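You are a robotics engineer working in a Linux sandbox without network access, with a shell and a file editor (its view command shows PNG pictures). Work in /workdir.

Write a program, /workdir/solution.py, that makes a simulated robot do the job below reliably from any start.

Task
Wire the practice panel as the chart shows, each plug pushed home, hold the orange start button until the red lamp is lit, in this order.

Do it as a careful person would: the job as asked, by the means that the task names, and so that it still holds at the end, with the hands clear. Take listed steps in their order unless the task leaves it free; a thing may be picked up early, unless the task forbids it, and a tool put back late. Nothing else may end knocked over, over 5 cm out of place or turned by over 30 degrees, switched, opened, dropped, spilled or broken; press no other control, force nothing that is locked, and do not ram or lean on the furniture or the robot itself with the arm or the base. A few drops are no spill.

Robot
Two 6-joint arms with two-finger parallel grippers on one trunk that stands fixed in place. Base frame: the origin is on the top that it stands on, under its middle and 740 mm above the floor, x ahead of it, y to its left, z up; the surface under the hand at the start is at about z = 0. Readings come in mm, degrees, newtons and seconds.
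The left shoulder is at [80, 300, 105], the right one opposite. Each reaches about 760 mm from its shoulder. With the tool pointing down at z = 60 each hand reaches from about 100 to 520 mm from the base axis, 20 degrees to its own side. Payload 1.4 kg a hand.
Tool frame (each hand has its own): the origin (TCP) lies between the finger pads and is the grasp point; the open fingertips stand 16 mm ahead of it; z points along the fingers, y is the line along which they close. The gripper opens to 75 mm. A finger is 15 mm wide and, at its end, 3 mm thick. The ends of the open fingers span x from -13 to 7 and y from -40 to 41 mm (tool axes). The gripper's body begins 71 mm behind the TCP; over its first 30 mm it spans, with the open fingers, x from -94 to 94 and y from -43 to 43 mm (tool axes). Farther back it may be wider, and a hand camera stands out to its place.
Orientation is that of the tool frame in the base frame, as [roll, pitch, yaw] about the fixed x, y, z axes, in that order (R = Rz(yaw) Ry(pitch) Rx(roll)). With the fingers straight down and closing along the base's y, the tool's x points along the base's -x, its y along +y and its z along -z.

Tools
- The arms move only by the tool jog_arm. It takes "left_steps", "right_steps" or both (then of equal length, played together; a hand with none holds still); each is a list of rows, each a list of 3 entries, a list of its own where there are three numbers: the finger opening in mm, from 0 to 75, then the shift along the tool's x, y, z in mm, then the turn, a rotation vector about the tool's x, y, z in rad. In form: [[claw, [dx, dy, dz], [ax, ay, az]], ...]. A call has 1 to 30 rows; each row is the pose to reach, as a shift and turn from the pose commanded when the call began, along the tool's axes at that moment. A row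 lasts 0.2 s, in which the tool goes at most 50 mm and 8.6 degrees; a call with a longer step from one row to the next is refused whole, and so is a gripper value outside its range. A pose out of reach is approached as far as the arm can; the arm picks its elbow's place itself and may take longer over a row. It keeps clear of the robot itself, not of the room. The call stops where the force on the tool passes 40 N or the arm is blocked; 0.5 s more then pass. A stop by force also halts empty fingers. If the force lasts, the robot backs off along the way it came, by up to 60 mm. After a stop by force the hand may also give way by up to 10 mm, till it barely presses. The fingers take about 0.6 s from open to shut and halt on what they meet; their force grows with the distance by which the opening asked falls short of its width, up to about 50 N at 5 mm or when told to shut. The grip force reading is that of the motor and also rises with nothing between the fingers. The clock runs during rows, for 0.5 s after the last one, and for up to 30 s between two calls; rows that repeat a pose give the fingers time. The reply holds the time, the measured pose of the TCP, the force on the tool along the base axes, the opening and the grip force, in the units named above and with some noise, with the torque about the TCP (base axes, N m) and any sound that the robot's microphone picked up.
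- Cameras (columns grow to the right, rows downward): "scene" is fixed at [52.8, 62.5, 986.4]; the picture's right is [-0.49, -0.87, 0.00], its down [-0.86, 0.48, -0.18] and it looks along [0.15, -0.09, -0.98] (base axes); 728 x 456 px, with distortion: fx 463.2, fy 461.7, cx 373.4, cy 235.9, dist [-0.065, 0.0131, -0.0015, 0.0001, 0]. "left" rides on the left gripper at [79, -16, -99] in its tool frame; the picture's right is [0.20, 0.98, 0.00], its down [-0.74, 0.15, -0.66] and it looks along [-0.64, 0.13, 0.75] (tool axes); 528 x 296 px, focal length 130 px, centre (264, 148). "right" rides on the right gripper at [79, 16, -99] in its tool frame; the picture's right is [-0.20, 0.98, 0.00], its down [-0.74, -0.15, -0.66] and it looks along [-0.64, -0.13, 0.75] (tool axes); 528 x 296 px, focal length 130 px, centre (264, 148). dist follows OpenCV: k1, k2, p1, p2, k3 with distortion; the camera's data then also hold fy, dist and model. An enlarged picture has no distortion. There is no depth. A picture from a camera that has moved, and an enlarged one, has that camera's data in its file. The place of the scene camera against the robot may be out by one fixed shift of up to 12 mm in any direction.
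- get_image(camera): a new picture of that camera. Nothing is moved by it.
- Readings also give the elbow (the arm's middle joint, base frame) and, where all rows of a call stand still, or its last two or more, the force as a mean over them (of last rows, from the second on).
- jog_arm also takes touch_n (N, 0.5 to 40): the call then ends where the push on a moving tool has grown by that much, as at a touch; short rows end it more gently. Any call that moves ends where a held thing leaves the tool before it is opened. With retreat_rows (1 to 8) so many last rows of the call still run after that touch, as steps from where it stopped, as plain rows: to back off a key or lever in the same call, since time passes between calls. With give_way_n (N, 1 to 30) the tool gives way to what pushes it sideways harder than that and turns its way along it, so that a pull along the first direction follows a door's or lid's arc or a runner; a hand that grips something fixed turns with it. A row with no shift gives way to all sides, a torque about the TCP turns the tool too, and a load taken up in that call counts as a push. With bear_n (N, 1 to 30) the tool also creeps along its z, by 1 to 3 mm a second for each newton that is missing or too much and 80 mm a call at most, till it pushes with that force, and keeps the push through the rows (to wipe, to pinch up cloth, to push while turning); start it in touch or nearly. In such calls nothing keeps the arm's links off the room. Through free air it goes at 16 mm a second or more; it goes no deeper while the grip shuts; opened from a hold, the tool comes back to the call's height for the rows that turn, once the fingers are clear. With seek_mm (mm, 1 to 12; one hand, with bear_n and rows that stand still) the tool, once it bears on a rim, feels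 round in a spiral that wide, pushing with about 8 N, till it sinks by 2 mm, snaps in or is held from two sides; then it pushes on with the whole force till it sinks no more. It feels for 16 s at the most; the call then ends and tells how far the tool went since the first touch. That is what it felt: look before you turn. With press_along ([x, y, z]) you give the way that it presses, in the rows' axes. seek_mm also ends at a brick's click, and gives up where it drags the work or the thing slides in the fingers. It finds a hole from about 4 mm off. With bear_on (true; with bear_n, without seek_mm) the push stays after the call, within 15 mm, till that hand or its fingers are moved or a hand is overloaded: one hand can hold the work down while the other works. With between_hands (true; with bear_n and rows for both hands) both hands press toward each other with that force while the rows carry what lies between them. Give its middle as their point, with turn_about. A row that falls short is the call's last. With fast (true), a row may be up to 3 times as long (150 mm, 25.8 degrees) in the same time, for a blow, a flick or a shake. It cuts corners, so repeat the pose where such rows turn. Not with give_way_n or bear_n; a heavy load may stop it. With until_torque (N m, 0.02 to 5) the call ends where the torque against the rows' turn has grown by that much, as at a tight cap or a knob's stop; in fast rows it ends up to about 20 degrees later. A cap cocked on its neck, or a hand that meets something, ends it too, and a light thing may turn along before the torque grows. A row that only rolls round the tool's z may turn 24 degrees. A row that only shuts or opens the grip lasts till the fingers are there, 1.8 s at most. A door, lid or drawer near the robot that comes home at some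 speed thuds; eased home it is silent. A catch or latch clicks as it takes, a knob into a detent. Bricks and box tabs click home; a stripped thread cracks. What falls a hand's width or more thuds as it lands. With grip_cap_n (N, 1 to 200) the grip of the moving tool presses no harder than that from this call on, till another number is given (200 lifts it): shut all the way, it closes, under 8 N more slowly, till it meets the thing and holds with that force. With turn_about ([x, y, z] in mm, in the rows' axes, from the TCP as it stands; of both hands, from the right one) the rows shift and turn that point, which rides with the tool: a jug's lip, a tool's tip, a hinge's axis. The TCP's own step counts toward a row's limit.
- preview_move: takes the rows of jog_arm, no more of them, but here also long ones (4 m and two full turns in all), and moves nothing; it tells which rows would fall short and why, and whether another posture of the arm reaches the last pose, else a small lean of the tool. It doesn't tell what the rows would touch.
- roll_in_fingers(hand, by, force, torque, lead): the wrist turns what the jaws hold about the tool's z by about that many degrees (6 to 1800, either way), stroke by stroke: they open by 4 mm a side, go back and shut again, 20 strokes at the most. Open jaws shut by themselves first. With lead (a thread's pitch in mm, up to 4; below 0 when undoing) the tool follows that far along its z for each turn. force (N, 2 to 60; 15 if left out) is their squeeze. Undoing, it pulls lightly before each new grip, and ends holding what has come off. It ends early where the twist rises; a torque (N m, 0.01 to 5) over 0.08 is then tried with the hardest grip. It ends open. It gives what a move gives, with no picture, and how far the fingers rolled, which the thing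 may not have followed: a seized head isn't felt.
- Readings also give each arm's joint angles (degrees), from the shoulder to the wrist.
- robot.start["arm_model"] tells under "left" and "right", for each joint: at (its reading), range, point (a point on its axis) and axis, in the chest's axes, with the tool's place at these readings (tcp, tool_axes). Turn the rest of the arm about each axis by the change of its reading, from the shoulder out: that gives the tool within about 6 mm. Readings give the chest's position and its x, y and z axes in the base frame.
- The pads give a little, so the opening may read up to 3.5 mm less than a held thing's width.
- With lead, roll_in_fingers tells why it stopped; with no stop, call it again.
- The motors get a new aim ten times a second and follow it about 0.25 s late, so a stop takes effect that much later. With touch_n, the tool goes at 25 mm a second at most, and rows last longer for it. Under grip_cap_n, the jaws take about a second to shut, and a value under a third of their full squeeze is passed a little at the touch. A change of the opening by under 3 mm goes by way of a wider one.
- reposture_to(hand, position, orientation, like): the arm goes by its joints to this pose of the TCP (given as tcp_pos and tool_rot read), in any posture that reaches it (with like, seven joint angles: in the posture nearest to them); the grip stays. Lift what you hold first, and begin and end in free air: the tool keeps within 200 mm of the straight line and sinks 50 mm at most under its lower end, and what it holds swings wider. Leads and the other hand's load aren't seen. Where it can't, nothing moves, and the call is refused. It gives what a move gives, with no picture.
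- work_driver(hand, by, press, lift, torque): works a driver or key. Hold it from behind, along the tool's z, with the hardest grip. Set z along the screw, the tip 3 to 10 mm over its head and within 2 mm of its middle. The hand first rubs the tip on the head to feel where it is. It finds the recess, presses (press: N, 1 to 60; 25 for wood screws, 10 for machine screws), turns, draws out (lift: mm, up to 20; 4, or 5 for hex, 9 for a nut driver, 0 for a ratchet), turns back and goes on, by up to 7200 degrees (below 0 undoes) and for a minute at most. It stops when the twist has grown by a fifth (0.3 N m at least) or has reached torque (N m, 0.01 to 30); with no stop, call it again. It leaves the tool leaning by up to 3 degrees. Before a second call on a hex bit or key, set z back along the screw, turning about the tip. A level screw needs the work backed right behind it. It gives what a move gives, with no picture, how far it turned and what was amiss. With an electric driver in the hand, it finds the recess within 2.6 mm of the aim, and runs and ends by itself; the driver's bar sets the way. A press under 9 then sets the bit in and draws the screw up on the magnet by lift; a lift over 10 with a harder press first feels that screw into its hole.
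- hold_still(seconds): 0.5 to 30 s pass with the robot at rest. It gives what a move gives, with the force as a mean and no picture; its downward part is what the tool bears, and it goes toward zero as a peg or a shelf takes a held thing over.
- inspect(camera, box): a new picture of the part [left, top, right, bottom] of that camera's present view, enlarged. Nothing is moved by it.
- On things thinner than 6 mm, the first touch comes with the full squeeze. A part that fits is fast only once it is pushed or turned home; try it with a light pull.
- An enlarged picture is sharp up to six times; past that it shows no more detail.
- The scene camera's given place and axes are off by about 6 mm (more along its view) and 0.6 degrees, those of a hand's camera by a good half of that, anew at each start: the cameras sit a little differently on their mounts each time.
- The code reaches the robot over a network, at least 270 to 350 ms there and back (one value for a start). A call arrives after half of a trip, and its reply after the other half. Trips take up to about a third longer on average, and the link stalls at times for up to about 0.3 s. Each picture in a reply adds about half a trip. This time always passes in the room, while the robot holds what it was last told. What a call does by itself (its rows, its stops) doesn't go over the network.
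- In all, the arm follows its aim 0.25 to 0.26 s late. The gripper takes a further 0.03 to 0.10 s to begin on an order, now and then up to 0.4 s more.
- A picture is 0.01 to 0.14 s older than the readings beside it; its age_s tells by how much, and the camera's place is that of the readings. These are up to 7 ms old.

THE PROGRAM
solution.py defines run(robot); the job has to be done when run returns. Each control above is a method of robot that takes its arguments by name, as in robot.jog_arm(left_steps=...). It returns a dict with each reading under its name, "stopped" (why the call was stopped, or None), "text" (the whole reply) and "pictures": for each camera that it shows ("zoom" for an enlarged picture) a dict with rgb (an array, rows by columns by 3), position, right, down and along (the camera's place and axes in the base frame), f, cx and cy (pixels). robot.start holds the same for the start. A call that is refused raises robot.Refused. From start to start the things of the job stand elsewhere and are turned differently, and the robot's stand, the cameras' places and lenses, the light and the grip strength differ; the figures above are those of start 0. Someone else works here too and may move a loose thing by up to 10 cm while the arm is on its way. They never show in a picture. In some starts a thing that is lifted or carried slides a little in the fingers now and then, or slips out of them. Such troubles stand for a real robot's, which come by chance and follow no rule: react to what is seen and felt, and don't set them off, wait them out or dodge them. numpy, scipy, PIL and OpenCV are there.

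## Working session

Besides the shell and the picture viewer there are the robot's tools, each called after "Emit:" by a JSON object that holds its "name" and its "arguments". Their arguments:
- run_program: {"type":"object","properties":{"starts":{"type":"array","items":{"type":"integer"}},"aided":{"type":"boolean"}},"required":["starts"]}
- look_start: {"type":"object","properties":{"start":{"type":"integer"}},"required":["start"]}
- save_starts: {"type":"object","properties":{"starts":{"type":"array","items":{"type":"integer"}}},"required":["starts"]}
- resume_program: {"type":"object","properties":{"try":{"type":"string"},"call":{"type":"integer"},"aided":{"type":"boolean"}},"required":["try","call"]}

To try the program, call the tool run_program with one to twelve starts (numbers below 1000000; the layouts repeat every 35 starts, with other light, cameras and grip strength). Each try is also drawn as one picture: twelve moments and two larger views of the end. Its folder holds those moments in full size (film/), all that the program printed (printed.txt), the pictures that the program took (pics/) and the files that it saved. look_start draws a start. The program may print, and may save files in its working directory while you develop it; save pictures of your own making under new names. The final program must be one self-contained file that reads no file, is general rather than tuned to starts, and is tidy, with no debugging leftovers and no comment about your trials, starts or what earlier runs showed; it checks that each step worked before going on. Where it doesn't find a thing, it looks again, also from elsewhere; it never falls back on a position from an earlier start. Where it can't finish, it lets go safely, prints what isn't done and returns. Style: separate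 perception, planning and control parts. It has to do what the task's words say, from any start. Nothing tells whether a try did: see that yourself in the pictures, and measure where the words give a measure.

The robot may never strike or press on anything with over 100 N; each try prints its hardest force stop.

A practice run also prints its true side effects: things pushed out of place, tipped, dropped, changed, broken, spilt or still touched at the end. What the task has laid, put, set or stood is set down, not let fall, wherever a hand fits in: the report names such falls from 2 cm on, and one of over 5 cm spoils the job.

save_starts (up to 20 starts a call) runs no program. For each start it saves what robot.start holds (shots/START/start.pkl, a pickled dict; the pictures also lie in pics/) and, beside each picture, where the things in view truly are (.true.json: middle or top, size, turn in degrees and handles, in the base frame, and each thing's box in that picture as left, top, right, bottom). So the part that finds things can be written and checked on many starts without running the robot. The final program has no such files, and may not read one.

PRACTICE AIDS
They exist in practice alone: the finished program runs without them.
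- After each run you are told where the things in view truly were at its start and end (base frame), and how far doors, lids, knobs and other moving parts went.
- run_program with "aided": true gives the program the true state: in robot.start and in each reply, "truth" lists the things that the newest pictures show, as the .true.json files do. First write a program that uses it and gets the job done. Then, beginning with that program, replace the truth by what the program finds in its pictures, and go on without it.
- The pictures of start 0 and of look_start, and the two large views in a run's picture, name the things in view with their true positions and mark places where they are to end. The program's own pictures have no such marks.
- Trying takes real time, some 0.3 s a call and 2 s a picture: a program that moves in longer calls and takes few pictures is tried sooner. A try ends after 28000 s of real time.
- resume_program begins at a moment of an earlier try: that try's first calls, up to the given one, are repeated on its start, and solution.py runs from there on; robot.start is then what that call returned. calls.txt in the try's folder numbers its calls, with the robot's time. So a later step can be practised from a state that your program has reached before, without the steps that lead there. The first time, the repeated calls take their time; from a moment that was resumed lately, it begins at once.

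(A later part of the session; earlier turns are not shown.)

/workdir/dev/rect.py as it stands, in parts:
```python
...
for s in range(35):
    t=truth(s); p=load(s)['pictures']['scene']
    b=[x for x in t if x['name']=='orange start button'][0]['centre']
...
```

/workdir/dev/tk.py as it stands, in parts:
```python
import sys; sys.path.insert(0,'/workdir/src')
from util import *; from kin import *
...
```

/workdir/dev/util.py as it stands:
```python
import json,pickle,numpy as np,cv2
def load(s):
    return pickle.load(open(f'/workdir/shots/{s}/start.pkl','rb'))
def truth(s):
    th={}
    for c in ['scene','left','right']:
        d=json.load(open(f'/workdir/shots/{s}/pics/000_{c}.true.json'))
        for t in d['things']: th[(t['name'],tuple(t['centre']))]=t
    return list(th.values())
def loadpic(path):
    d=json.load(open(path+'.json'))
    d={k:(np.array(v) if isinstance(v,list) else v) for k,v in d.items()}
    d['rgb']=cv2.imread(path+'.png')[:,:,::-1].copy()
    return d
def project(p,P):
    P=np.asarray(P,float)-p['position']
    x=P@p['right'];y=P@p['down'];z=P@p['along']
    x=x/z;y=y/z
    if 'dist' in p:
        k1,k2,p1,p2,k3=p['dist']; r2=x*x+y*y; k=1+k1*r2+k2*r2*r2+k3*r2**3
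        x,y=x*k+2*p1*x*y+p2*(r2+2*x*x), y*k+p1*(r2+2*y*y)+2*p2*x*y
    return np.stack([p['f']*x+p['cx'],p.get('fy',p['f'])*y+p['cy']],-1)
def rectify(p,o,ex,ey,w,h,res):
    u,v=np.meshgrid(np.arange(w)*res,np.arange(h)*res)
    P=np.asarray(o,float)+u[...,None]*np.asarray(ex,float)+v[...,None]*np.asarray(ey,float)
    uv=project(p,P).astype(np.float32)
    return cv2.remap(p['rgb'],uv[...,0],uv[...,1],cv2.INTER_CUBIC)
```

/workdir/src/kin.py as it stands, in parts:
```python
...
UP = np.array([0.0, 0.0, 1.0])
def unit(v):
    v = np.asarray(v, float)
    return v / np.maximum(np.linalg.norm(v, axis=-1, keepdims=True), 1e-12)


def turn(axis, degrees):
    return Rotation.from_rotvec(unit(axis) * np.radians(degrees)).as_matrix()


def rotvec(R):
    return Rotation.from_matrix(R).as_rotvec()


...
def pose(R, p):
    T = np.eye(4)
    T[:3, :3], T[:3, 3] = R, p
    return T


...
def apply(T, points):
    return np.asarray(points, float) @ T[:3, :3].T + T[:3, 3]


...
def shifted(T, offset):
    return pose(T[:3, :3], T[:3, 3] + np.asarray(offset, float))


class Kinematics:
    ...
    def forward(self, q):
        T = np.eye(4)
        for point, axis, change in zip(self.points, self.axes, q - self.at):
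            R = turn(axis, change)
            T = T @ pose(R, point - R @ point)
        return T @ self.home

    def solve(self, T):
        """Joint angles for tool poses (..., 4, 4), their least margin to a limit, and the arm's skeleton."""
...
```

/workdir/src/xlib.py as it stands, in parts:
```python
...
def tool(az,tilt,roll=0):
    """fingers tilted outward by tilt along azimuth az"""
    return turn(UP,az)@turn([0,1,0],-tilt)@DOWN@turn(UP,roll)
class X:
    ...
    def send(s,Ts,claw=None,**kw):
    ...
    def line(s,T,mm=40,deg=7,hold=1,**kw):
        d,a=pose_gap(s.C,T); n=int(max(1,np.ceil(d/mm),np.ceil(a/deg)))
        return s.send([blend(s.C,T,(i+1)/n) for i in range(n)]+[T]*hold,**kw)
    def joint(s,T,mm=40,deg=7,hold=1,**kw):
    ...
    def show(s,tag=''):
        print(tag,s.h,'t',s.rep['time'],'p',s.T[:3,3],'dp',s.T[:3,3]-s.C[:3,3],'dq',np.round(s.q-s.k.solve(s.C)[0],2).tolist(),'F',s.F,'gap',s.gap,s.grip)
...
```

View /workdir/dev/v.png

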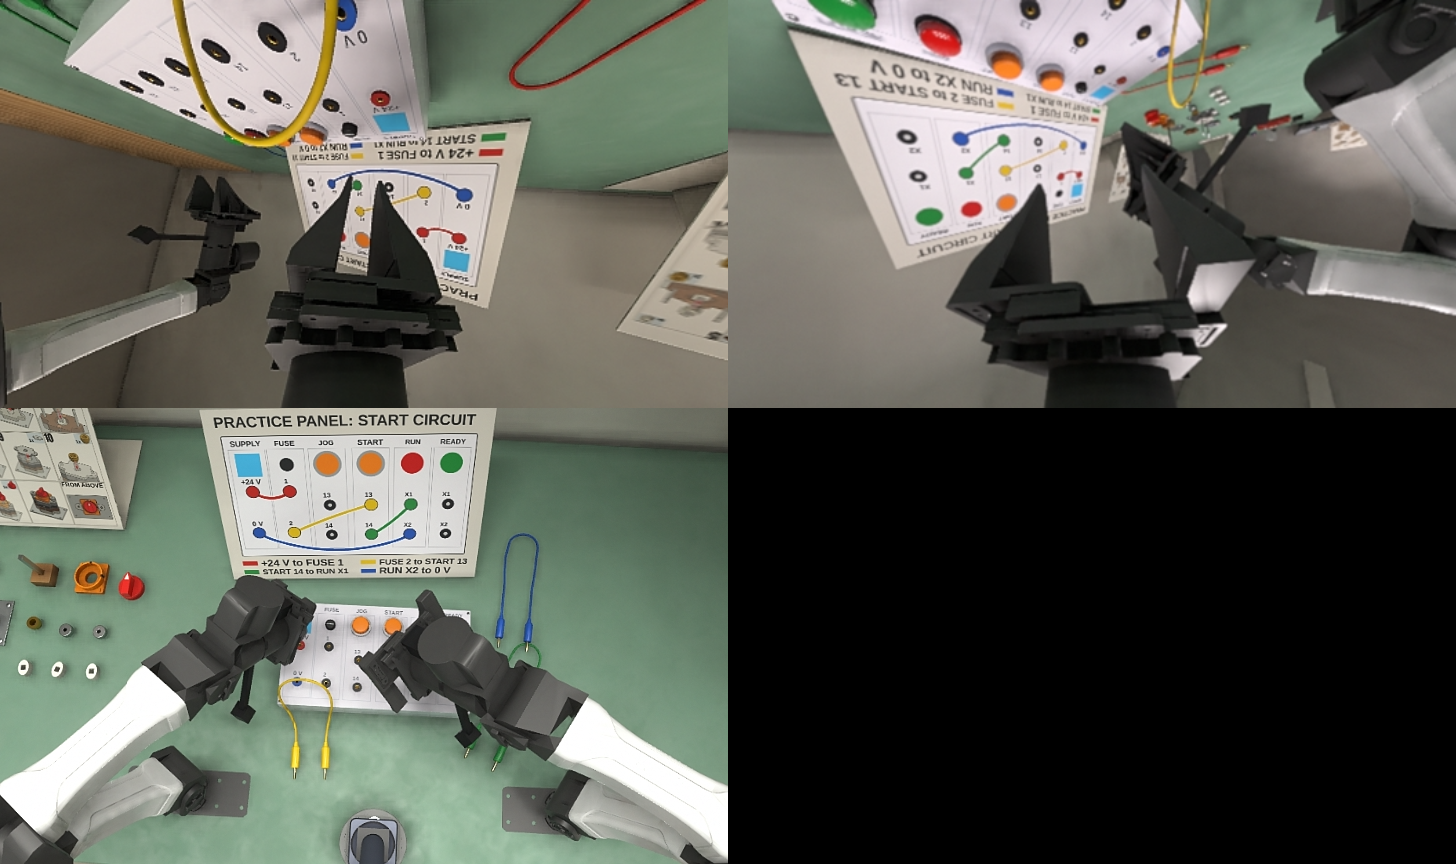

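```bash
cd /workdir; cat > solution.py <<'E'
import sys; sys.path.insert(0,'/workdir/src'); sys.path.insert(0,'/workdir/dev')
from xlib import *
from util import *
def run(robot):
    R=X(robot,'right'); sc=robot.start['pictures']['scene']
    R.joint(pose(tool(0,30),[380,-300,200]),claw=20)
    ims=[]
    for roll,claw in [(0,20),(0,75),(90,20)]:
        P=np.array([420,-300,330.])
        v=unit(P-[90,0,0]-sc['position'])
        z=unit(np.array([1,0,0])-v*v[0]); Rm=np.stack([v,np.cross(z,v),z],1)@turn(UP,roll)
        R.joint(pose(Rm,P),claw=claw,hold=4); R.show()
        c=project(sc,apply(R.T,[-10,0,-100]))
        p=robot.inspect(camera='scene',box=[int(c[0]-190),int(max(0,c[1]-125)),int(min(728,c[0]+190)),int(c[1]+125)])['pictures']['zoom']
        Tt=R.T
        if roll==0: im=rectify(p,apply(Tt,[-22,-120,30]),Tt[:3,1],-Tt[:3,2],480,600,0.5)
        else: im=rectify(p,apply(Tt,[-120,0,30]),Tt[:3,0],-Tt[:3,2],480,600,0.5)
        im=im[:,:,::-1].copy()
        im=(255*(im/255.)**0.6).astype(np.uint8)
        for a in range(0,480,40):
            cv2.line(im,(a,0),(a,600),(0,0,255) if a==240 else (255,200,0),1); cv2.putText(im,str(a//2-120),(a+1,12),0,0.35,(0,0,0))
        for a in range(20,600,40):
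            cv2.line(im,(0,a),(480,a),(0,0,255) if a==60 else (255,200,0),1); cv2.putText(im,str(30-a//2),(1,a-1),0,0.35,(0,0,0))
        ims.append(im)
    cv2.imwrite('/workdir/dev/v.png',np.hstack(ims))
E
```

```text
(no output)
```

Emit:
{"name": "run_program", "arguments": {"starts": [14]}}

```text
start 14: the program ran to its end; ended at 14 s after 7 calls; force stops 0; side effects: none; picture: runs/005_start14/film.png
truly, at the start (base frame, mm): red lead middle [309.0, 442.0, 3.0]; red plug middle [186.0, 448.0, 6.0], turned -78.0 degrees; red plug middle [197.0, 401.0, 6.0], turned -78.0 degrees; yellow lead middle [265.0, 274.0, 3.0]; yellow plug middle [144.0, 277.0, 6.0], turned -80.0 degrees; yellow plug middle [152.0, 230.0, 6.0], turned -80.0 degrees; green lead middle [177.0, -108.0, 3.0]; green plug middle [63.0, -63.0, 6.0], turned -80.0 degrees; green plug middle [72.0, -111.0, 6.0], turned -80.0 degrees; blue lead middle [380.0, -242.0, 3.0]; blue plug middle [264.0, -209.0, 6.0], turned -94.0 degrees; blue plug middle [260.0, -257.0, 6.0], turned -94.0 degrees; orange start button middle [283.0, 35.0, 62.0], slid to -0.0 (shut 0.0, open 4.0); red run lamp middle [283.0, -15.0, 58.0], turned -90.0 degrees; red pointer knob middle [350.0, 495.0, 16.0], turned -90.0 degrees; orange jog button middle [283.0, 87.0, 62.0], slid to -0.0 (shut 0.0, open 4.0)
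truly, at the end (base frame, mm): red lead middle [309.0, 442.0, 3.0]; red plug middle [186.0, 448.0, 6.0], turned -78.0 degrees; red plug middle [197.0, 401.0, 6.0], turned -78.0 degrees; yellow lead middle [265.0, 274.0, 3.0]; yellow plug middle [144.0, 277.0, 6.0], turned -80.0 degrees; yellow plug middle [152.0, 230.0, 6.0], turned -80.0 degrees; green lead middle [177.0, -108.0, 3.0]; green plug middle [63.0, -63.0, 6.0], turned -80.0 degrees; green plug middle [72.0, -111.0, 6.0], turned -80.0 degrees; blue lead middle [380.0, -242.0, 3.0]; blue plug middle [264.0, -209.0, 6.0], turned -94.0 degrees; blue plug middle [260.0, -257.0, 6.0], turned -94.0 degrees; orange start button middle [283.0, 35.0, 62.0], slid to -0.0 (shut 0.0, open 4.0); red run lamp middle [283.0, -15.0, 58.0], turned -90.0 degrees; red pointer knob middle [350.0, 495.0, 16.0], turned -90.0 degrees; orange jog button middle [283.0, 87.0, 62.0], slid to -0.0 (shut 0.0, open 4.0)
truly, parts that move: orange start button slides from 0 (shut) to 4 (open) mm: -0 at the start, -0 to -0 on the way, -0 at the end; orange jog button slides from 0 (shut) to 4 (open) mm: -0 at the start, -0 to -0 on the way, -0 at the end
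 right t 6.1 p [ 422.1 -299.4  329.3] dp [ 2.1  0.6 -0.7] dq [0.32, 0.47, -0.56, 0.6, 0.59, 0.51] F [2.6 0.1 0.4] gap 19.3 0.1
 right t 8.9 p [ 422.1 -299.6  329.2] dp [ 2.1  0.4 -0.8] dq [0.32, 0.47, -0.56, 0.6, 0.69, 0.41] F [1.4 0.1 0.7] gap 74.7 0.1
 right t 13.6 p [ 420.  -300.3  333.7] dp [ 0.  -0.3  3.7] dq [0.28, -0.6, -0.51, 1.08, 0.81, -0.69] F [0.  0.6 2.3] gap 20.2 0.0
```

View /workdir/dev/v.png

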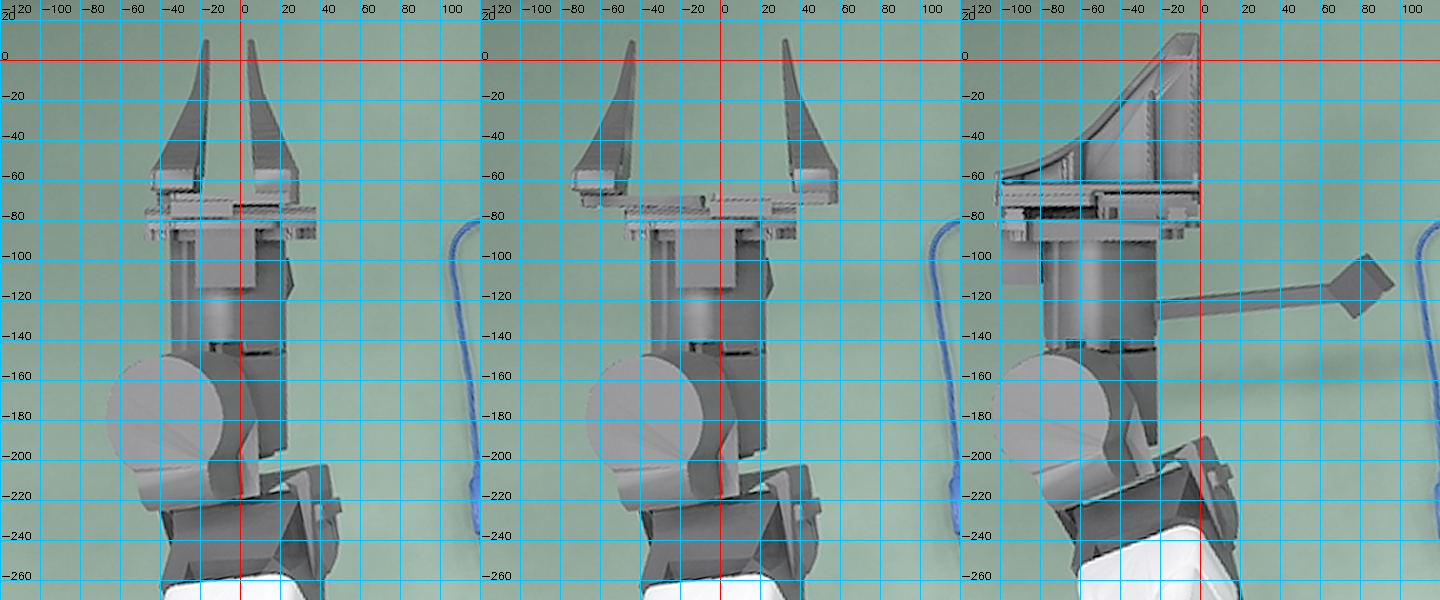

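```bash
cd /workdir
cat > solution.py <<'E'
import sys; sys.path.insert(0,'/workdir/src'); sys.path.insert(0,'/workdir/dev')
from xlib import *
from util import *
def plugs(r,c): return [t for t in r['truth'] if t['name']==c+' plug']
def zoom(robot,cam,A,P,w=88):
    p=A.rep['pictures'].get(cam) if False else None
    s=1 if cam=='left' else -1
    Cp=apply(A.T,[79,-16*s,-99]); Rr=A.T[:3,:3]
    pic=dict(position=Cp,right=Rr@[0.2*s,0.98,0],down=Rr@[-0.74,0.15*s,-0.66],along=Rr@[-0.64,0.13*s,0.75],f=129.7,cx=264,cy=148)
    c=project(pic,P); h=w*296/528
    return robot.inspect(camera=cam,box=[int(c[0]-w/2),int(c[1]-h/2),int(c[0]+w/2),int(c[1]+h/2)])
def run(robot):
    L=X(robot,'left'); R=X(robot,'right')
    r=robot.get_image(camera='scene')
    t=plugs(r,'red')[1]; print(t)
    y=np.radians(t['yaw']); d=np.array([np.sin(y),-np.cos(y),0]); c=np.array(t['centre'])
    th=np.radians(60); z=np.cos(th)*d-np.sin(th)*UP; x=np.sin(th)*d+np.cos(th)*UP
    G=pose(np.stack([x,np.cross(z,x),z],1),c-14*d+[0,0,10])
    L.joint(shifted(G,[0,0,30]),claw=32); L.show()
    zoom(robot,'left',L,c,176)
    L.line(shifted(G,[0,0,-15]),mm=5,touch_n=4,hold=0); L.show()
    zoom(robot,'left',L,c,176)
    L.send([L.C]*5,claw=0); L.show()
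    r=zoom(robot,'left',L,c,132); print(plugs(r,'red'))
    L.line(shifted(L.C,[0,0,50]),mm=20); L.show()
    r=zoom(robot,'left',L,L.T[:3,3],132); print(plugs(r,'red'))
    S=np.array([298,86,54.])
    Rt=tool(-30,60)
    H=pose(Rt,S+[0,0,22+18+30]-turn(UP,-30)@[9.5,0,0])
    L.joint(shifted(H,[0,0,30]),mm=30,deg=5); L.line(H,hold=3); L.show()
    r=zoom(robot,'left',L,S+[0,0,30],176); print(plugs(r,'red'))
    R.joint(pose(tool(0,30),[380,-300,200]),claw=75)
    R.joint(pose(tool(70,30),[270,-100,150])); R.show()
    robot.get_image(camera='right')
    r=zoom(robot,'right',R,S+[0,0,30],88); print(plugs(r,'red'))
    robot.get_image(camera='scene')
E
cat > dev/mont.py <<'E'
import sys,glob,cv2,numpy as np,os
# mont.py rundir cols [first] [last] : montage of the program's pictures
d=sorted(glob.glob('/workdir/runs/%s*'%sys.argv[1]))[-1]; cols=int(sys.argv[2])
f=sorted(glob.glob(d+'/pics/*.png'),key=lambda x:int(os.path.basename(x).split('_')[0]))
if len(sys.argv)>3 and ',' in sys.argv[3]:
    w=[int(x) for x in sys.argv[3].split(',') if x]; f=[x for x in f if int(os.path.basename(x).split('_')[0]) in w]
else:
    a=int(sys.argv[3]) if len(sys.argv)>3 else 1; b=int(sys.argv[4]) if len(sys.argv)>4 else 99999
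    f=[x for x in f if a<=int(os.path.basename(x).split('_')[0])<=b]
W=min(728,1500//cols);H=W*296//528
ims=[]
for x in f:
    im=cv2.imread(x); s=min(W/im.shape[1],H/im.shape[0]); im=cv2.resize(im,None,fx=s,fy=s,interpolation=cv2.INTER_AREA)
    if im.shape[1]>W-4 and 'scene' not in x and os.environ.get('FLIP','1')=='1': im=im[::-1,::-1]
    o=np.zeros((H,W,3),np.uint8); o[:im.shape[0],:im.shape[1]]=im[:H,:W]; cv2.putText(o,os.path.basename(x)[:-4],(3,14),0,0.5,(255,0,255),1); ims.append(o)
while len(ims)%cols: ims.append(ims[0]*0)
cv2.imwrite('/workdir/dev/v.png',np.vstack([np.hstack(ims[i:i+cols]) for i in range(0,len(ims),cols)]))
E
```

```text
(no output)
```

Emit:
{"name": "run_program", "arguments": {"starts": [34], "aided": true}}

```text
start 34: the program ran to its end; ended at 25 s after 17 calls; force stops 0; side effects: panel red lead b is still touched; picture: runs/006_start34/film.png
truly, at the start (base frame, mm): red lead middle [353.0, 325.0, 3.0]; red plug middle [234.0, 353.0, 6.0], turned -92.0 degrees; red plug middle [233.0, 305.0, 6.0], turned -92.0 degrees; yellow lead middle [268.0, 200.0, 3.0]; yellow plug middle [149.0, 226.0, 6.0], turned -91.0 degrees; yellow plug middle [149.0, 178.0, 6.0], turned -91.0 degrees; green lead middle [286.0, -258.0, 3.0]; green plug middle [195.0, -178.0, 6.0], turned -120.0 degrees; green plug middle [171.0, -220.0, 6.0], turned -120.0 degrees; blue lead middle [476.0, -323.0, 3.0]; blue plug middle [367.0, -263.0, 6.0], turned -101.0 degrees; blue plug middle [361.0, -316.0, 6.0], turned -96.0 degrees; orange start button middle [333.0, -15.0, 62.0], slid to -0.0 (shut 0.0, open 4.0); red run lamp middle [333.0, -65.0, 58.0], turned -90.0 degrees; red pointer knob middle [400.0, 445.0, 16.0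], turned -90.0 degrees; steel thumb nut middle [315.0, 485.0, 7.0], turned -90.0 degrees
truly, at the end (base frame, mm): red lead middle [367.0, 131.0, 76.0]; red plug middle [292.0, 248.0, 6.0], turned -141.0 degrees; red plug middle [301.0, 89.0, 102.0], turned -120.0 degrees; yellow lead middle [268.0, 199.0, 3.0]; yellow plug middle [149.0, 226.0, 6.0], turned -91.0 degrees; yellow plug middle [149.0, 178.0, 6.0], turned -91.0 degrees; green lead middle [286.0, -258.0, 3.0]; green plug middle [195.0, -178.0, 6.0], turned -120.0 degrees; green plug middle [171.0, -220.0, 6.0], turned -120.0 degrees; blue lead middle [476.0, -323.0, 3.0]; blue plug middle [361.0, -316.0, 6.0], turned -96.0 degrees; orange start button middle [333.0, -15.0, 62.0], slid to -0.0 (shut 0.0, open 4.0); red run lamp middle [333.0, -65.0, 58.0], turned -90.0 degrees; orange jog button middle [333.0, 37.0, 62.0], slid to -0.0 (shut 0.0, open 4.0); wiring chart middle [542.0, -72.0, 133.0], turned -89.0 degrees; red pointer knob middle [400.0, 445.0, 16.0], turned -90.0 degrees
truly, parts that move: orange start button slides from 0 (shut) to 4 (open) mm: -0 at the start, -0 to -0 on the way, -0 at the end; orange jog button slides from 0 (shut) to 4 (open) mm: -0 at the start, -0 to -0 on the way, -0 at the end
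{'name': 'red plug', 'centre': [233.0, 305.0, 6.0], 'size': [12.0, 12.0, 52.0], 'yaw': -92.0, 'tilt': 90, 'foot_top_z': [0.0, 12.0]}
 left t 2.5 p [246.5 301.1  45.3] dp [-0.5 -3.4 -0.7] dq [0.24, 0.79, -0.4, 0.42, -0.62, 0.48] F [ 2.8 -0.4  0.3] gap 32.5 0.0
   ! stopped in row 9 (left hand): the force on the tool changed by as much as was asked; the commanded pose now lies on the row's line, as far along as the tool got ["stopped in row 9 (left hand): the force on the tool changed by as much as was asked; the commanded pose now lies on the row's line, as far along as the tool got"]
 left t 5.5 p [247.6 301.1  18. ] dp [0. 0. 0.] dq [-0.04, 0.05, -0.08, 0.03, 0.03, 0.06] F [ 0.  -0.2 -0.3] gap 32.5 0.0
 left t 8.1 p [247.4 301.3  18.1] dp [-0.2  0.2  0.1] dq [0.06, 0.05, -0.08, 0.13, 0.13, -0.04] F [-1.1 -0.5  0.4] gap 11.2 54.7
[{'name': 'red plug', 'centre': [234.0, 353.0, 6.0], 'size': [12.0, 12.0, 52.0], 'yaw': -92.0, 'tilt': 90, 'foot_top_z': [0.0, 12.0]}, {'name': 'red plug', 'centre': [233.0, 302.0, 6.0], 'size': [12.0, 12.0, 52.0], 'yaw': -90.0, 'tilt': 90, 'foot_top_z': [0.0, 13.0]}]
 left t 10.2 p [246.6 301.1  60.7] dp [-1.   0.  -7.3] dq [0.06, 1.06, 0.8, -1.17, 0.03, 0.06] F [-0.3  1.2 -1.2] gap 11.2 54.2
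[{'name': 'red plug', 'centre': [234.0, 353.0, 6.0], 'size': [12.0, 12.0, 52.0], 'yaw': -92.0, 'tilt': 90, 'foot_top_z': [0.0, 12.0]}, {'name': 'red plug', 'centre': [231.0, 302.0, 48.0], 'size': [12.0, 12.0, 52.0], 'yaw': -90.0, 'tilt': 91, 'foot_top_z': [42.0, 55.0]}]
 left t 17.6 p [288.6  91.5 125.1] dp [-1.2  0.8  1.1] dq [0.02, -0.39, -0.26, 0.76, -0.2, -0.35] F [-0.6  0.6  1.7] gap 11.2 54.5
[{'name': 'red plug', 'centre': [292.0, 248.0, 6.0], 'size': [12.0, 12.0, 52.0], 'yaw': -141.0, 'tilt': 88, 'foot_top_z': [-3.0, 16.0]}, {'name': 'red plug', 'centre': [301.0, 90.0, 103.0], 'size': [12.0, 12.0, 52.0], 'yaw': -120.0, 'tilt': 2, 'foot_top_z': [77.0, 129.0]}]
 right t 23.4 p [ 271.2 -100.8  150.7] dp [ 1.2 -0.8  0.7] dq [-0.01, 0.58, -0.85, 0.69, 0.51, 0.47] F [1.1 0.4 0. ] gap 75.2 0.0
[{'name': 'red plug', 'centre': [292.0, 248.0, 6.0], 'size': [12.0, 12.0, 52.0], 'yaw': -141.0, 'tilt': 88, 'foot_top_z': [-3.0, 16.0]}, {'name': 'red plug', 'centre': [300.0, 90.0, 102.0], 'size': [12.0, 12.0, 52.0], 'yaw': -120.0, 'tilt': 2, 'foot_top_z': [76.0, 128.0]}]
```

```bash
cd /workdir; python3 dev/mont.py 006 3
```

```text
(no output)
```

View /workdir/dev/v.png

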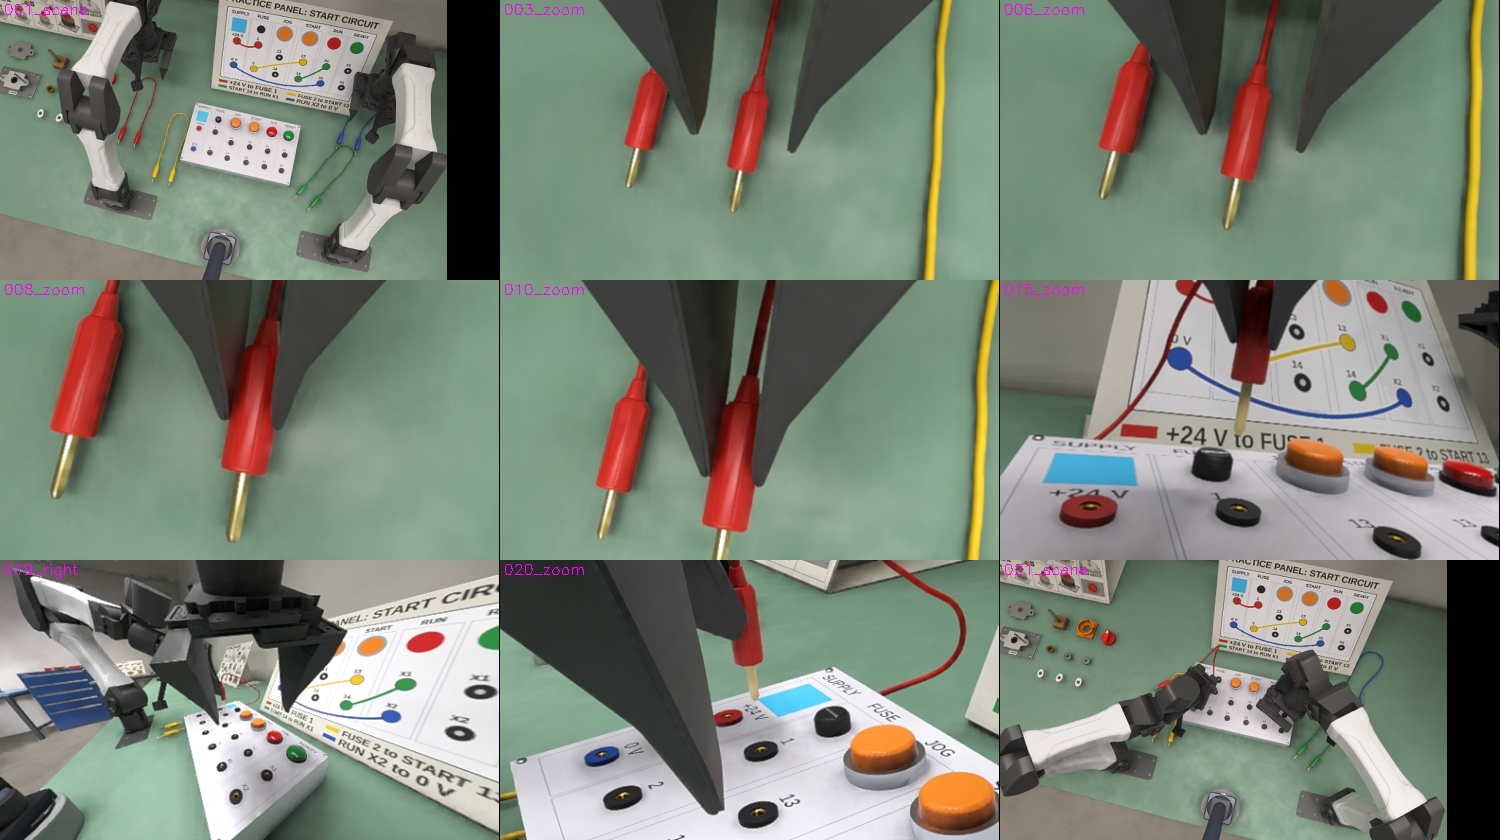

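```bash
cd /workdir; cat >> src/xlib.py <<'E'
from util import *
def plugs(r,c): return [t for t in r['truth'] if t['name']==c+' plug']
def zoom(robot,cam,A,P,w=88):
    s=1 if cam=='left' else -1
    Cp=apply(A.T,[79,-16*s,-99]); Rr=A.T[:3,:3]
    pic=dict(position=Cp,right=Rr@[0.2*s,0.98,0],down=Rr@[-0.74,0.15*s,-0.66],along=Rr@[-0.64,0.13*s,0.75],f=129.7,cx=264,cy=148)
    c=project(pic,P); h=w*296/528
    return robot.inspect(camera=cam,box=[int(max(0,c[0]-w/2)),int(max(0,c[1]-h/2)),int(min(528,c[0]+w/2)),int(min(296,c[1]+h/2))])
def brief(ts): return [(t['centre'],t['yaw'],t['tilt']) for t in ts]
E
sed -i "1s|.*|import sys,pickle,time; sys.path.insert(0,'/workdir/dev')|" src/xlib.py
cat > solution.py <<'E'
import sys; sys.path.insert(0,'/workdir/src')
from xlib import *
def run(robot):
    L=X(robot,'left'); R=X(robot,'right'); L.claw=0
    R.joint(pose(tool(80,45),[250,-50,190]))
    S=np.array([298,86,54.])
    def held():
        r=zoom(robot,'left',L,S+[0,0,15],110); p=max(plugs(r,'red'),key=lambda t:t['centre'][2]); print('   ',brief([p])); return np.array(p['centre'])
    for i in range(3):
        c=held()
        L.line(shifted(L.C,S+[0,0,26+6]-c),hold=3); L.show()
    c=held(); zoom(robot,'right',R,S+[0,0,15],88)
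    for i in range(16):
        L.line(shifted(L.C,[0,0,-3]),hold=2); L.show(); held()
    zoom(robot,'right',R,S+[0,0,15],88)
E
```

```text
(no output)
```

Emit:
{"name": "resume_program", "arguments": {"try": "006_start34", "call": 17, "aided": true}}

```text
start 34: the program ran to its end; ended at 66 s after 42 calls; force stops 0; side effects: panel red lead b is still touched; picture: runs/007_start34/film.png
truly, at the start (base frame, mm): red lead middle [353.0, 325.0, 3.0]; red plug middle [234.0, 353.0, 6.0], turned -92.0 degrees; red plug middle [233.0, 305.0, 6.0], turned -92.0 degrees; yellow lead middle [268.0, 200.0, 3.0]; yellow plug middle [149.0, 226.0, 6.0], turned -91.0 degrees; yellow plug middle [149.0, 178.0, 6.0], turned -91.0 degrees; green lead middle [286.0, -258.0, 3.0]; green plug middle [195.0, -178.0, 6.0], turned -120.0 degrees; green plug middle [171.0, -220.0, 6.0], turned -120.0 degrees; blue lead middle [476.0, -323.0, 3.0]; blue plug middle [367.0, -263.0, 6.0], turned -101.0 degrees; blue plug middle [361.0, -316.0, 6.0], turned -96.0 degrees; orange start button middle [333.0, -15.0, 62.0], slid to -0.0 (shut 0.0, open 4.0); red run lamp middle [333.0, -65.0, 58.0], turned -90.0 degrees; red pointer knob middle [400.0, 445.0, 16.0], turned -90.0 degrees; steel thumb nut middle [315.0, 485.0, 7.0], turned -90.0 degrees
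truly, at the end (base frame, mm): red lead middle [370.0, 125.0, 52.0]; red plug middle [292.0, 248.0, 6.0], turned -141.0 degrees; red plug middle [299.0, 85.0, 66.0], turned -119.0 degrees; yellow lead middle [268.0, 199.0, 3.0]; yellow plug middle [149.0, 178.0, 6.0], turned -91.0 degrees; green lead middle [286.0, -258.0, 3.0]; green plug middle [195.0, -178.0, 6.0], turned -120.0 degrees; green plug middle [171.0, -220.0, 6.0], turned -120.0 degrees; blue lead middle [476.0, -323.0, 3.0]; blue plug middle [367.0, -263.0, 6.0], turned -101.0 degrees; blue plug middle [361.0, -316.0, 6.0], turned -96.0 degrees; orange start button middle [333.0, -15.0, 62.0], slid to -0.0 (shut 0.0, open 4.0); red run lamp middle [333.0, -65.0, 58.0], turned -90.0 degrees; orange jog button middle [333.0, 37.0, 62.0], slid to -0.0 (shut 0.0, open 4.0); wiring chart middle [542.0, -72.0, 133.0], turned -89.0 degrees; red pointer knob middle [400.0, 445.0, 16.0], turned -90.0 degrees
truly, parts that move: orange start button slides from 0 (shut) to 4 (open) mm: -0 at the start, -0 to -0 on the way, -0 at the end; orange jog button slides from 0 (shut) to 4 (open) mm: -0 at the start, -0 to -0 on the way, -0 at the end
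1 -0.3  1.1] dq [-0.22, 0.2, -0.27, 0.02, -0.03, -0.09] F [0.  0.1 1.5] gap 11.3 54.3
    [([298.0, 85.0, 83.0], -120.0, 2)]
 left t 39.6 p [285.8  86.6 102.3] dp [ 1.2 -0.5  1.2] dq [-0.22, 0.14, -0.36, 0.07, -0.03, -0.09] F [-0.2  1.4  1.1] gap 11.3 54.1
    [([298.0, 85.0, 80.0], -120.0, 2)]
 left t 41.6 p [285.5  87.  100.1] dp [ 0.9 -0.1  2. ] dq [-0.12, -0.04, -0.44, 0.33, -0.03, -0.09] F [-0.5  2.4  3.3] gap 11.3 54.2
    [([298.0, 85.0, 78.0], -119.0, 2)]
 left t 43.7 p [284.9  87.2  98.3] dp [0.3 0.1 3.2] dq [-0.02, -0.33, -0.62, 0.81, 0.17, 0.01] F [-0.4  0.6  3. ] gap 11.3 54.0
    [([298.0, 86.0, 76.0], -119.0, 1)]
 left t 45.7 p [285.5  87.5  95.3] dp [0.9 0.4 3.2] dq [-0.12, -0.24, -0.6, 0.79, 0.07, 0.01] F [-2.4  2.   4. ] gap 11.3 54.0
    [([298.0, 86.0, 73.0], -119.0, 2)]
 left t 47.5 p [285.7  87.8  92.2] dp [1.1 0.7 3.1] dq [-0.12, -0.27, -0.67, 0.89, 0.17, 0.01] F [-3.2  1.2  3.3] gap 11.3 54.0
    [([298.0, 86.0, 70.0], -119.0, 2)]
 left t 49.5 p [285.2  87.1  90.4] dp [0.6 0.  4.3] dq [-0.02, -0.52, -0.73, 1.0, 0.17, 0.01] F [-4.5  3.8  5.9] gap 11.3 54.0
    [([298.0, 86.0, 69.0], -119.0, 1)]
 left t 51.4 p [285.2  87.8  89.5] dp [0.6 0.7 6.4] dq [-0.12, -0.88, -0.89, 1.43, 0.17, 0.01] F [-5.6  6.3  9.1] gap 11.3 53.9
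    [([298.0, 86.0, 68.0], -119.0, 1)]
 left t 53.4 p [285.4  87.2  88.4] dp [0.8 0.1 8.3] dq [-0.02, -1.17, -0.95, 1.47, 0.37, -0.09] F [-6.8  6.6 10. ] gap 11.3 53.7
    [([298.0, 86.0, 67.0], -119.0, 2)]
 left t 55.3 p [286.4  87.5  87.2] dp [ 1.8  0.4 10.1] dq [-0.02, -1.38, -1.0, 1.42, 0.47, -0.19] F [-9.6  7.  11.7] gap 11.2 53.8
    [([298.0, 85.0, 67.0], -119.0, 3)]
 left t 57.3 p [286.6  87.5  85.4] dp [ 2.   0.4 11.3] dq [-0.02, -1.6, -1.14, 1.59, 0.57, -0.19] F [-9.8  8.  11.5] gap 11.2 54.1
    [([298.0, 85.0, 67.0], -119.0, 3)]
 left t 59.2 p [287.1  87.1  84.7] dp [ 2.5  0.  13.6] dq [0.18, -1.95, -1.17, 1.57, 0.97, -0.19] F [-10.6   9.6  13.1] gap 11.2 53.9
    [([298.0, 85.0, 67.0], -119.0, 4)]
 left t 61.2 p [287.7  86.9  84.2] dp [ 3.1 -0.2 16.1] dq [0.18, -2.32, -1.2, 1.37, 1.07, -0.29] F [-12.8  10.5  15.8] gap 11.2 53.5
    [([299.0, 85.0, 67.0], -119.0, 5)]
 left t 63.1 p [288.2  86.5  83.9] dp [ 3.6 -0.6 18.8] dq [0.28, -2.71, -1.43, 1.69, 1.17, -0.39] F [-15.1  11.2  16.8] gap 11.2 54.4
    [([299.0, 85.0, 66.0], -119.0, 6)]
 left t 65.0 p [288.5  85.9  83.6] dp [ 3.9 -1.2 21.5] dq [0.28, -3.13, -1.34, 1.52, 1.37, -0.39] F [-17.6  12.7  18. ] gap 11.2 53.9
    [([299.0, 85.0, 66.0], -119.0, 7)]
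```

```bash
cd /workdir; ls runs/007_start34/pics | grep png | tr '\n' ' '; head -12 runs/007_start34/printed.txt | cut -c1-150; python3 dev/mont.py 007 2 $(ls runs/007_start34/pics | grep png | cut -d_ -f1 | sed 's/^0*//' | awk '{a[NR]=$1} END{print a[NR-18]","a[NR-17]","a[NR-9]","a[NR-7]","a[NR-1]","a[NR]}')
```

```text
022_scene.png 024_zoom.png 026_zoom.png 029_zoom.png 031_zoom.png 032_zoom.png 034_zoom.png 037_zoom.png 039_zoom.png 042_zoom.png 044_zoom.png 046_zoom.png 049_zoom.png 051_zoom.png 053_zoom.png 056_zoom.png 058_zoom.png 060_zoom.png 063_zoom.png 065_zoom.png 067_zoom.png 070_zoom.png 071_zoom.png     [([301.0, 89.0, 102.0], -120.0, 2)]
 left t 28.7 p [286.4  88.3 107.4] dp [ 0.8  0.2 -0.7] dq [-0.21, 0.28, -0.12, -0.04, -0.08, -0.06] F [0.8 1.6 1.4] gap 11.3 54.0
    [([299.0, 87.0, 85.0], -120.0, 2)]
 left t 30.8 p [285.2  87.2 107.7] dp [ 0.6  0.1 -1.4] dq [-0.22, 0.3, 0.13, -0.37, -0.13, -0.09] F [0.3 0.1 1.1] gap 11.3 54.4
    [([298.0, 86.0, 85.0], -120.0, 2)]
 left t 33.0 p [285.3  87.3 107.7] dp [ 0.7  0.2 -2.4] dq [-0.22, 0.37, 0.33, -0.65, -0.13, -0.09] F [ 0.4  1.1 -0.6] gap 11.3 54.1
    [([298.0, 86.0, 85.0], -120.0, 2)]
 left t 35.7 p [285.6  86.8 108. ] dp [ 1.  -0.3  0.9] dq [-0.12, 0.15, -0.17, -0.12, -0.13, -0.09] F [0.2 0.3 1.5] gap 11.3 53.9
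    [([298.0, 85.0, 86.0], -120.0, 1)]
 left t 37.6 p [285.7  86.8 105.2] dp [ 1.1 -0.3  1.1] dq [-0.22, 0.2, -0.27, 0.02, -0.03, -0.09] F [0.  0.1 1.5] gap 11.3 54.3
    [([298.0, 85.0, 83.0], -120.0, 2)]
 left t 39.6 p [285.8  86.6 102.3] dp [ 1.2 -0.5  1.2] dq [-0.22, 0.14, -0.36, 0.07, -0.03, -0.09] F [-0.2  1.4  1.1] gap 11.3 54.1
```

View /workdir/dev/v.png

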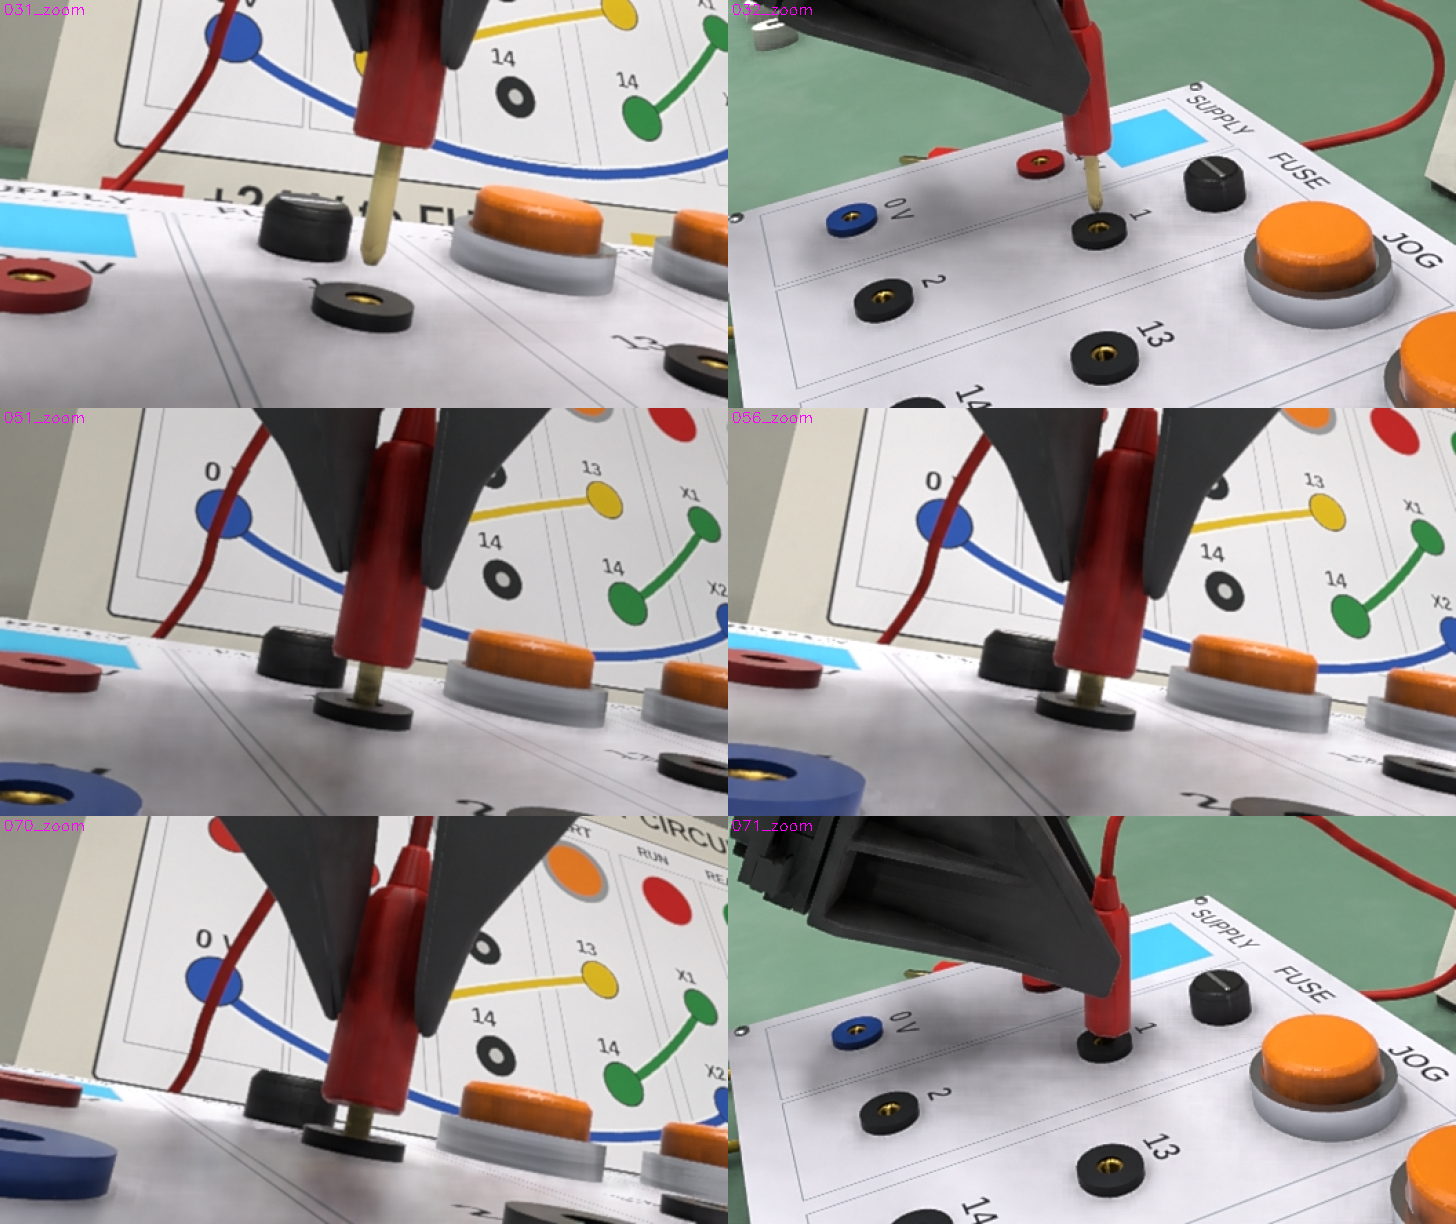

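```bash
cd /workdir; cat runs/007_start34/calls.txt | sed -n '1,4p;9,14p' ; cat >> src/xlib.py <<'E'
def jac(k,q):
    T=k.forward(q); J=np.zeros((6,6))
    for j in range(6):
        dq=np.zeros(6); dq[j]=0.01; T2=k.forward(q+dq)
        J[:3,j]=(T2[:3,3]-T[:3,3])/1000/np.radians(0.01); J[3:,j]=rotvec(T2[:3,:3]@T[:3,:3].T)/np.radians(0.01)
    return J
E
cat > solution.py <<'E'
import sys; sys.path.insert(0,'/workdir/src')
from xlib import *
def run(robot):
    L=X(robot,'left'); L.claw=0
    q0=L.k.solve(L.C)[0]; D=[]
    for j in range(6):
        for a in [1.5,3,0,-1.5,-3,0]:
            dq=np.zeros(6); dq[j]=a*(0.5 if j<3 else 1)
            L.line(L.k.forward(q0+dq),hold=4)
            tau=jac(L.k,L.q).T@np.r_[L.F,L.M]
            D.append(np.r_[L.k.solve(L.T)[0]-q0-dq,tau])
    D=np.array(D)
    for j in range(6):
        p=np.polyfit(np.radians(D[:,j]),D[:,6+j],1); print(j,p.round(2).tolist(),np.std(D[:,6+j]-np.polyval(p,np.radians(D[:,j]))).round(3),np.ptp(D[:,j]))
E
```

```text
1 0.2 s get_image
2 2.5 s jog_arm
3 2.8 s inspect
4 5.5 s jog_arm
9 10.6 s inspect
10 16.0 s jog_arm
11 17.6 s jog_arm
12 17.9 s inspect
13 20.1 s jog_arm
14 23.4 s jog_arm
```

Emit:
{"name": "resume_program", "arguments": {"try": "007_start34", "call": 44, "aided": true}}

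```text
start 34: the program ran to its end; ended at 119 s after 36 calls; force stops 0; side effects: panel red lead b is still touched; picture: runs/008_start34/film.png
truly, at the start (base frame, mm): red lead middle [353.0, 325.0, 3.0]; red plug middle [234.0, 353.0, 6.0], turned -92.0 degrees; red plug middle [233.0, 305.0, 6.0], turned -92.0 degrees; yellow lead middle [268.0, 200.0, 3.0]; yellow plug middle [149.0, 226.0, 6.0], turned -91.0 degrees; yellow plug middle [149.0, 178.0, 6.0], turned -91.0 degrees; green lead middle [286.0, -258.0, 3.0]; green plug middle [195.0, -178.0, 6.0], turned -120.0 degrees; green plug middle [171.0, -220.0, 6.0], turned -120.0 degrees; blue lead middle [476.0, -323.0, 3.0]; blue plug middle [367.0, -263.0, 6.0], turned -101.0 degrees; blue plug middle [361.0, -316.0, 6.0], turned -96.0 degrees; orange start button middle [333.0, -15.0, 62.0], slid to -0.0 (shut 0.0, open 4.0); red run lamp middle [333.0, -65.0, 58.0], turned -90.0 degrees; red pointer knob middle [400.0, 445.0, 16.0], turned -90.0 degrees; steel thumb nut middle [315.0, 485.0, 7.0], turned -90.0 degrees
truly, at the end (base frame, mm): red lead middle [368.0, 126.0, 55.0]; red plug middle [292.0, 248.0, 6.0], turned -141.0 degrees; red plug middle [298.0, 85.0, 67.0], turned -119.0 degrees; yellow lead middle [268.0, 199.0, 3.0]; yellow plug middle [149.0, 226.0, 6.0], turned -91.0 degrees; yellow plug middle [149.0, 178.0, 6.0], turned -91.0 degrees; green lead middle [286.0, -258.0, 3.0]; green plug middle [195.0, -178.0, 6.0], turned -120.0 degrees; green plug middle [171.0, -220.0, 6.0], turned -120.0 degrees; blue lead middle [476.0, -323.0, 3.0]; blue plug middle [367.0, -263.0, 6.0], turned -101.0 degrees; blue plug middle [361.0, -316.0, 6.0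], turned -96.0 degrees; orange start button middle [333.0, -15.0, 62.0], slid to -0.0 (shut 0.0, open 4.0); red run lamp middle [333.0, -65.0, 58.0], turned -90.0 degrees; orange jog button middle [333.0, 37.0, 62.0], slid to -0.0 (shut 0.0, open 4.0); wiring chart middle [542.0, -72.0, 133.0], turned -89.0 degrees
truly, parts that move: orange start button slides from 0 (shut) to 4 (open) mm: -0 at the start, -0 to -0 on the way, -0 at the end; orange jog button slides from 0 (shut) to 4 (open) mm: -0 at the start, -0 to -0 on the way, -0 at the end
0 [47.65, 0.11] 0.204 1.4123417311666202
1 [52.54, -1.72] 0.381 2.0629578387950502
2 [63.01, -1.7] 0.34 2.373079910531942
3 [6.23, 0.22] 0.229 5.517221110274827
4 [4.38, 0.08] 0.136 5.097457327928524
5 [3.05, -0.06] 0.049 2.9253506680073844
```

```bash
cd /workdir; cat > solution.py <<'E'
import sys; sys.path.insert(0,'/workdir/src')
from xlib import *
K=np.array([80,80,80,10,10,10.])
def run(robot):
    L=X(robot,'left'); R=X(robot,'right'); L.claw=0
    S=np.array([298,86,54.])
    def held():
        r=zoom(robot,'left',L,S+[0,0,15],110); p=max(plugs(r,'red'),key=lambda t:t['centre'][2]); print('   ',brief([p])); return np.array(p['centre'])
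    c=held()
    T0=L.T.copy()
    L.line(shifted(T0,[0,0,-20]),mm=5); L.show(); held()
    for F in [4,8,11,14,17,20,24]:
        Tt=pose(T0[:3,:3],[T0[0,3],T0[1,3],L.T[2,3]]); q=L.k.solve(Tt)[0]
        f=np.array([0,0,-F]); arm=np.array([c[0]-T0[0,3],c[1]-T0[1,3],0])/1000
        dq=np.degrees(jac(L.k,q).T@np.r_[f,np.cross(arm,f)]/K)
        L.line(L.k.forward(q+dq),mm=10,deg=2,hold=3); L.show(F); print('   rot',np.degrees(rotvec(L.T[:3,:3]@T0[:3,:3].T)),L.M*10); held()
    zoom(robot,'right',R,S+[0,0,15],88)
    L.line(L.k.forward(q),mm=10,deg=2,hold=3); L.show(); held()
    L.line(shifted(L.C,[0,0,8]),hold=3); L.show(); held()
    L.line(L.k.forward(q),hold=3);
    L.send([L.C]*4,claw=28); L.show(); held()
    zoom(robot,'right',R,S+[0,0,15],88)
E
```

```text
(no output)
```

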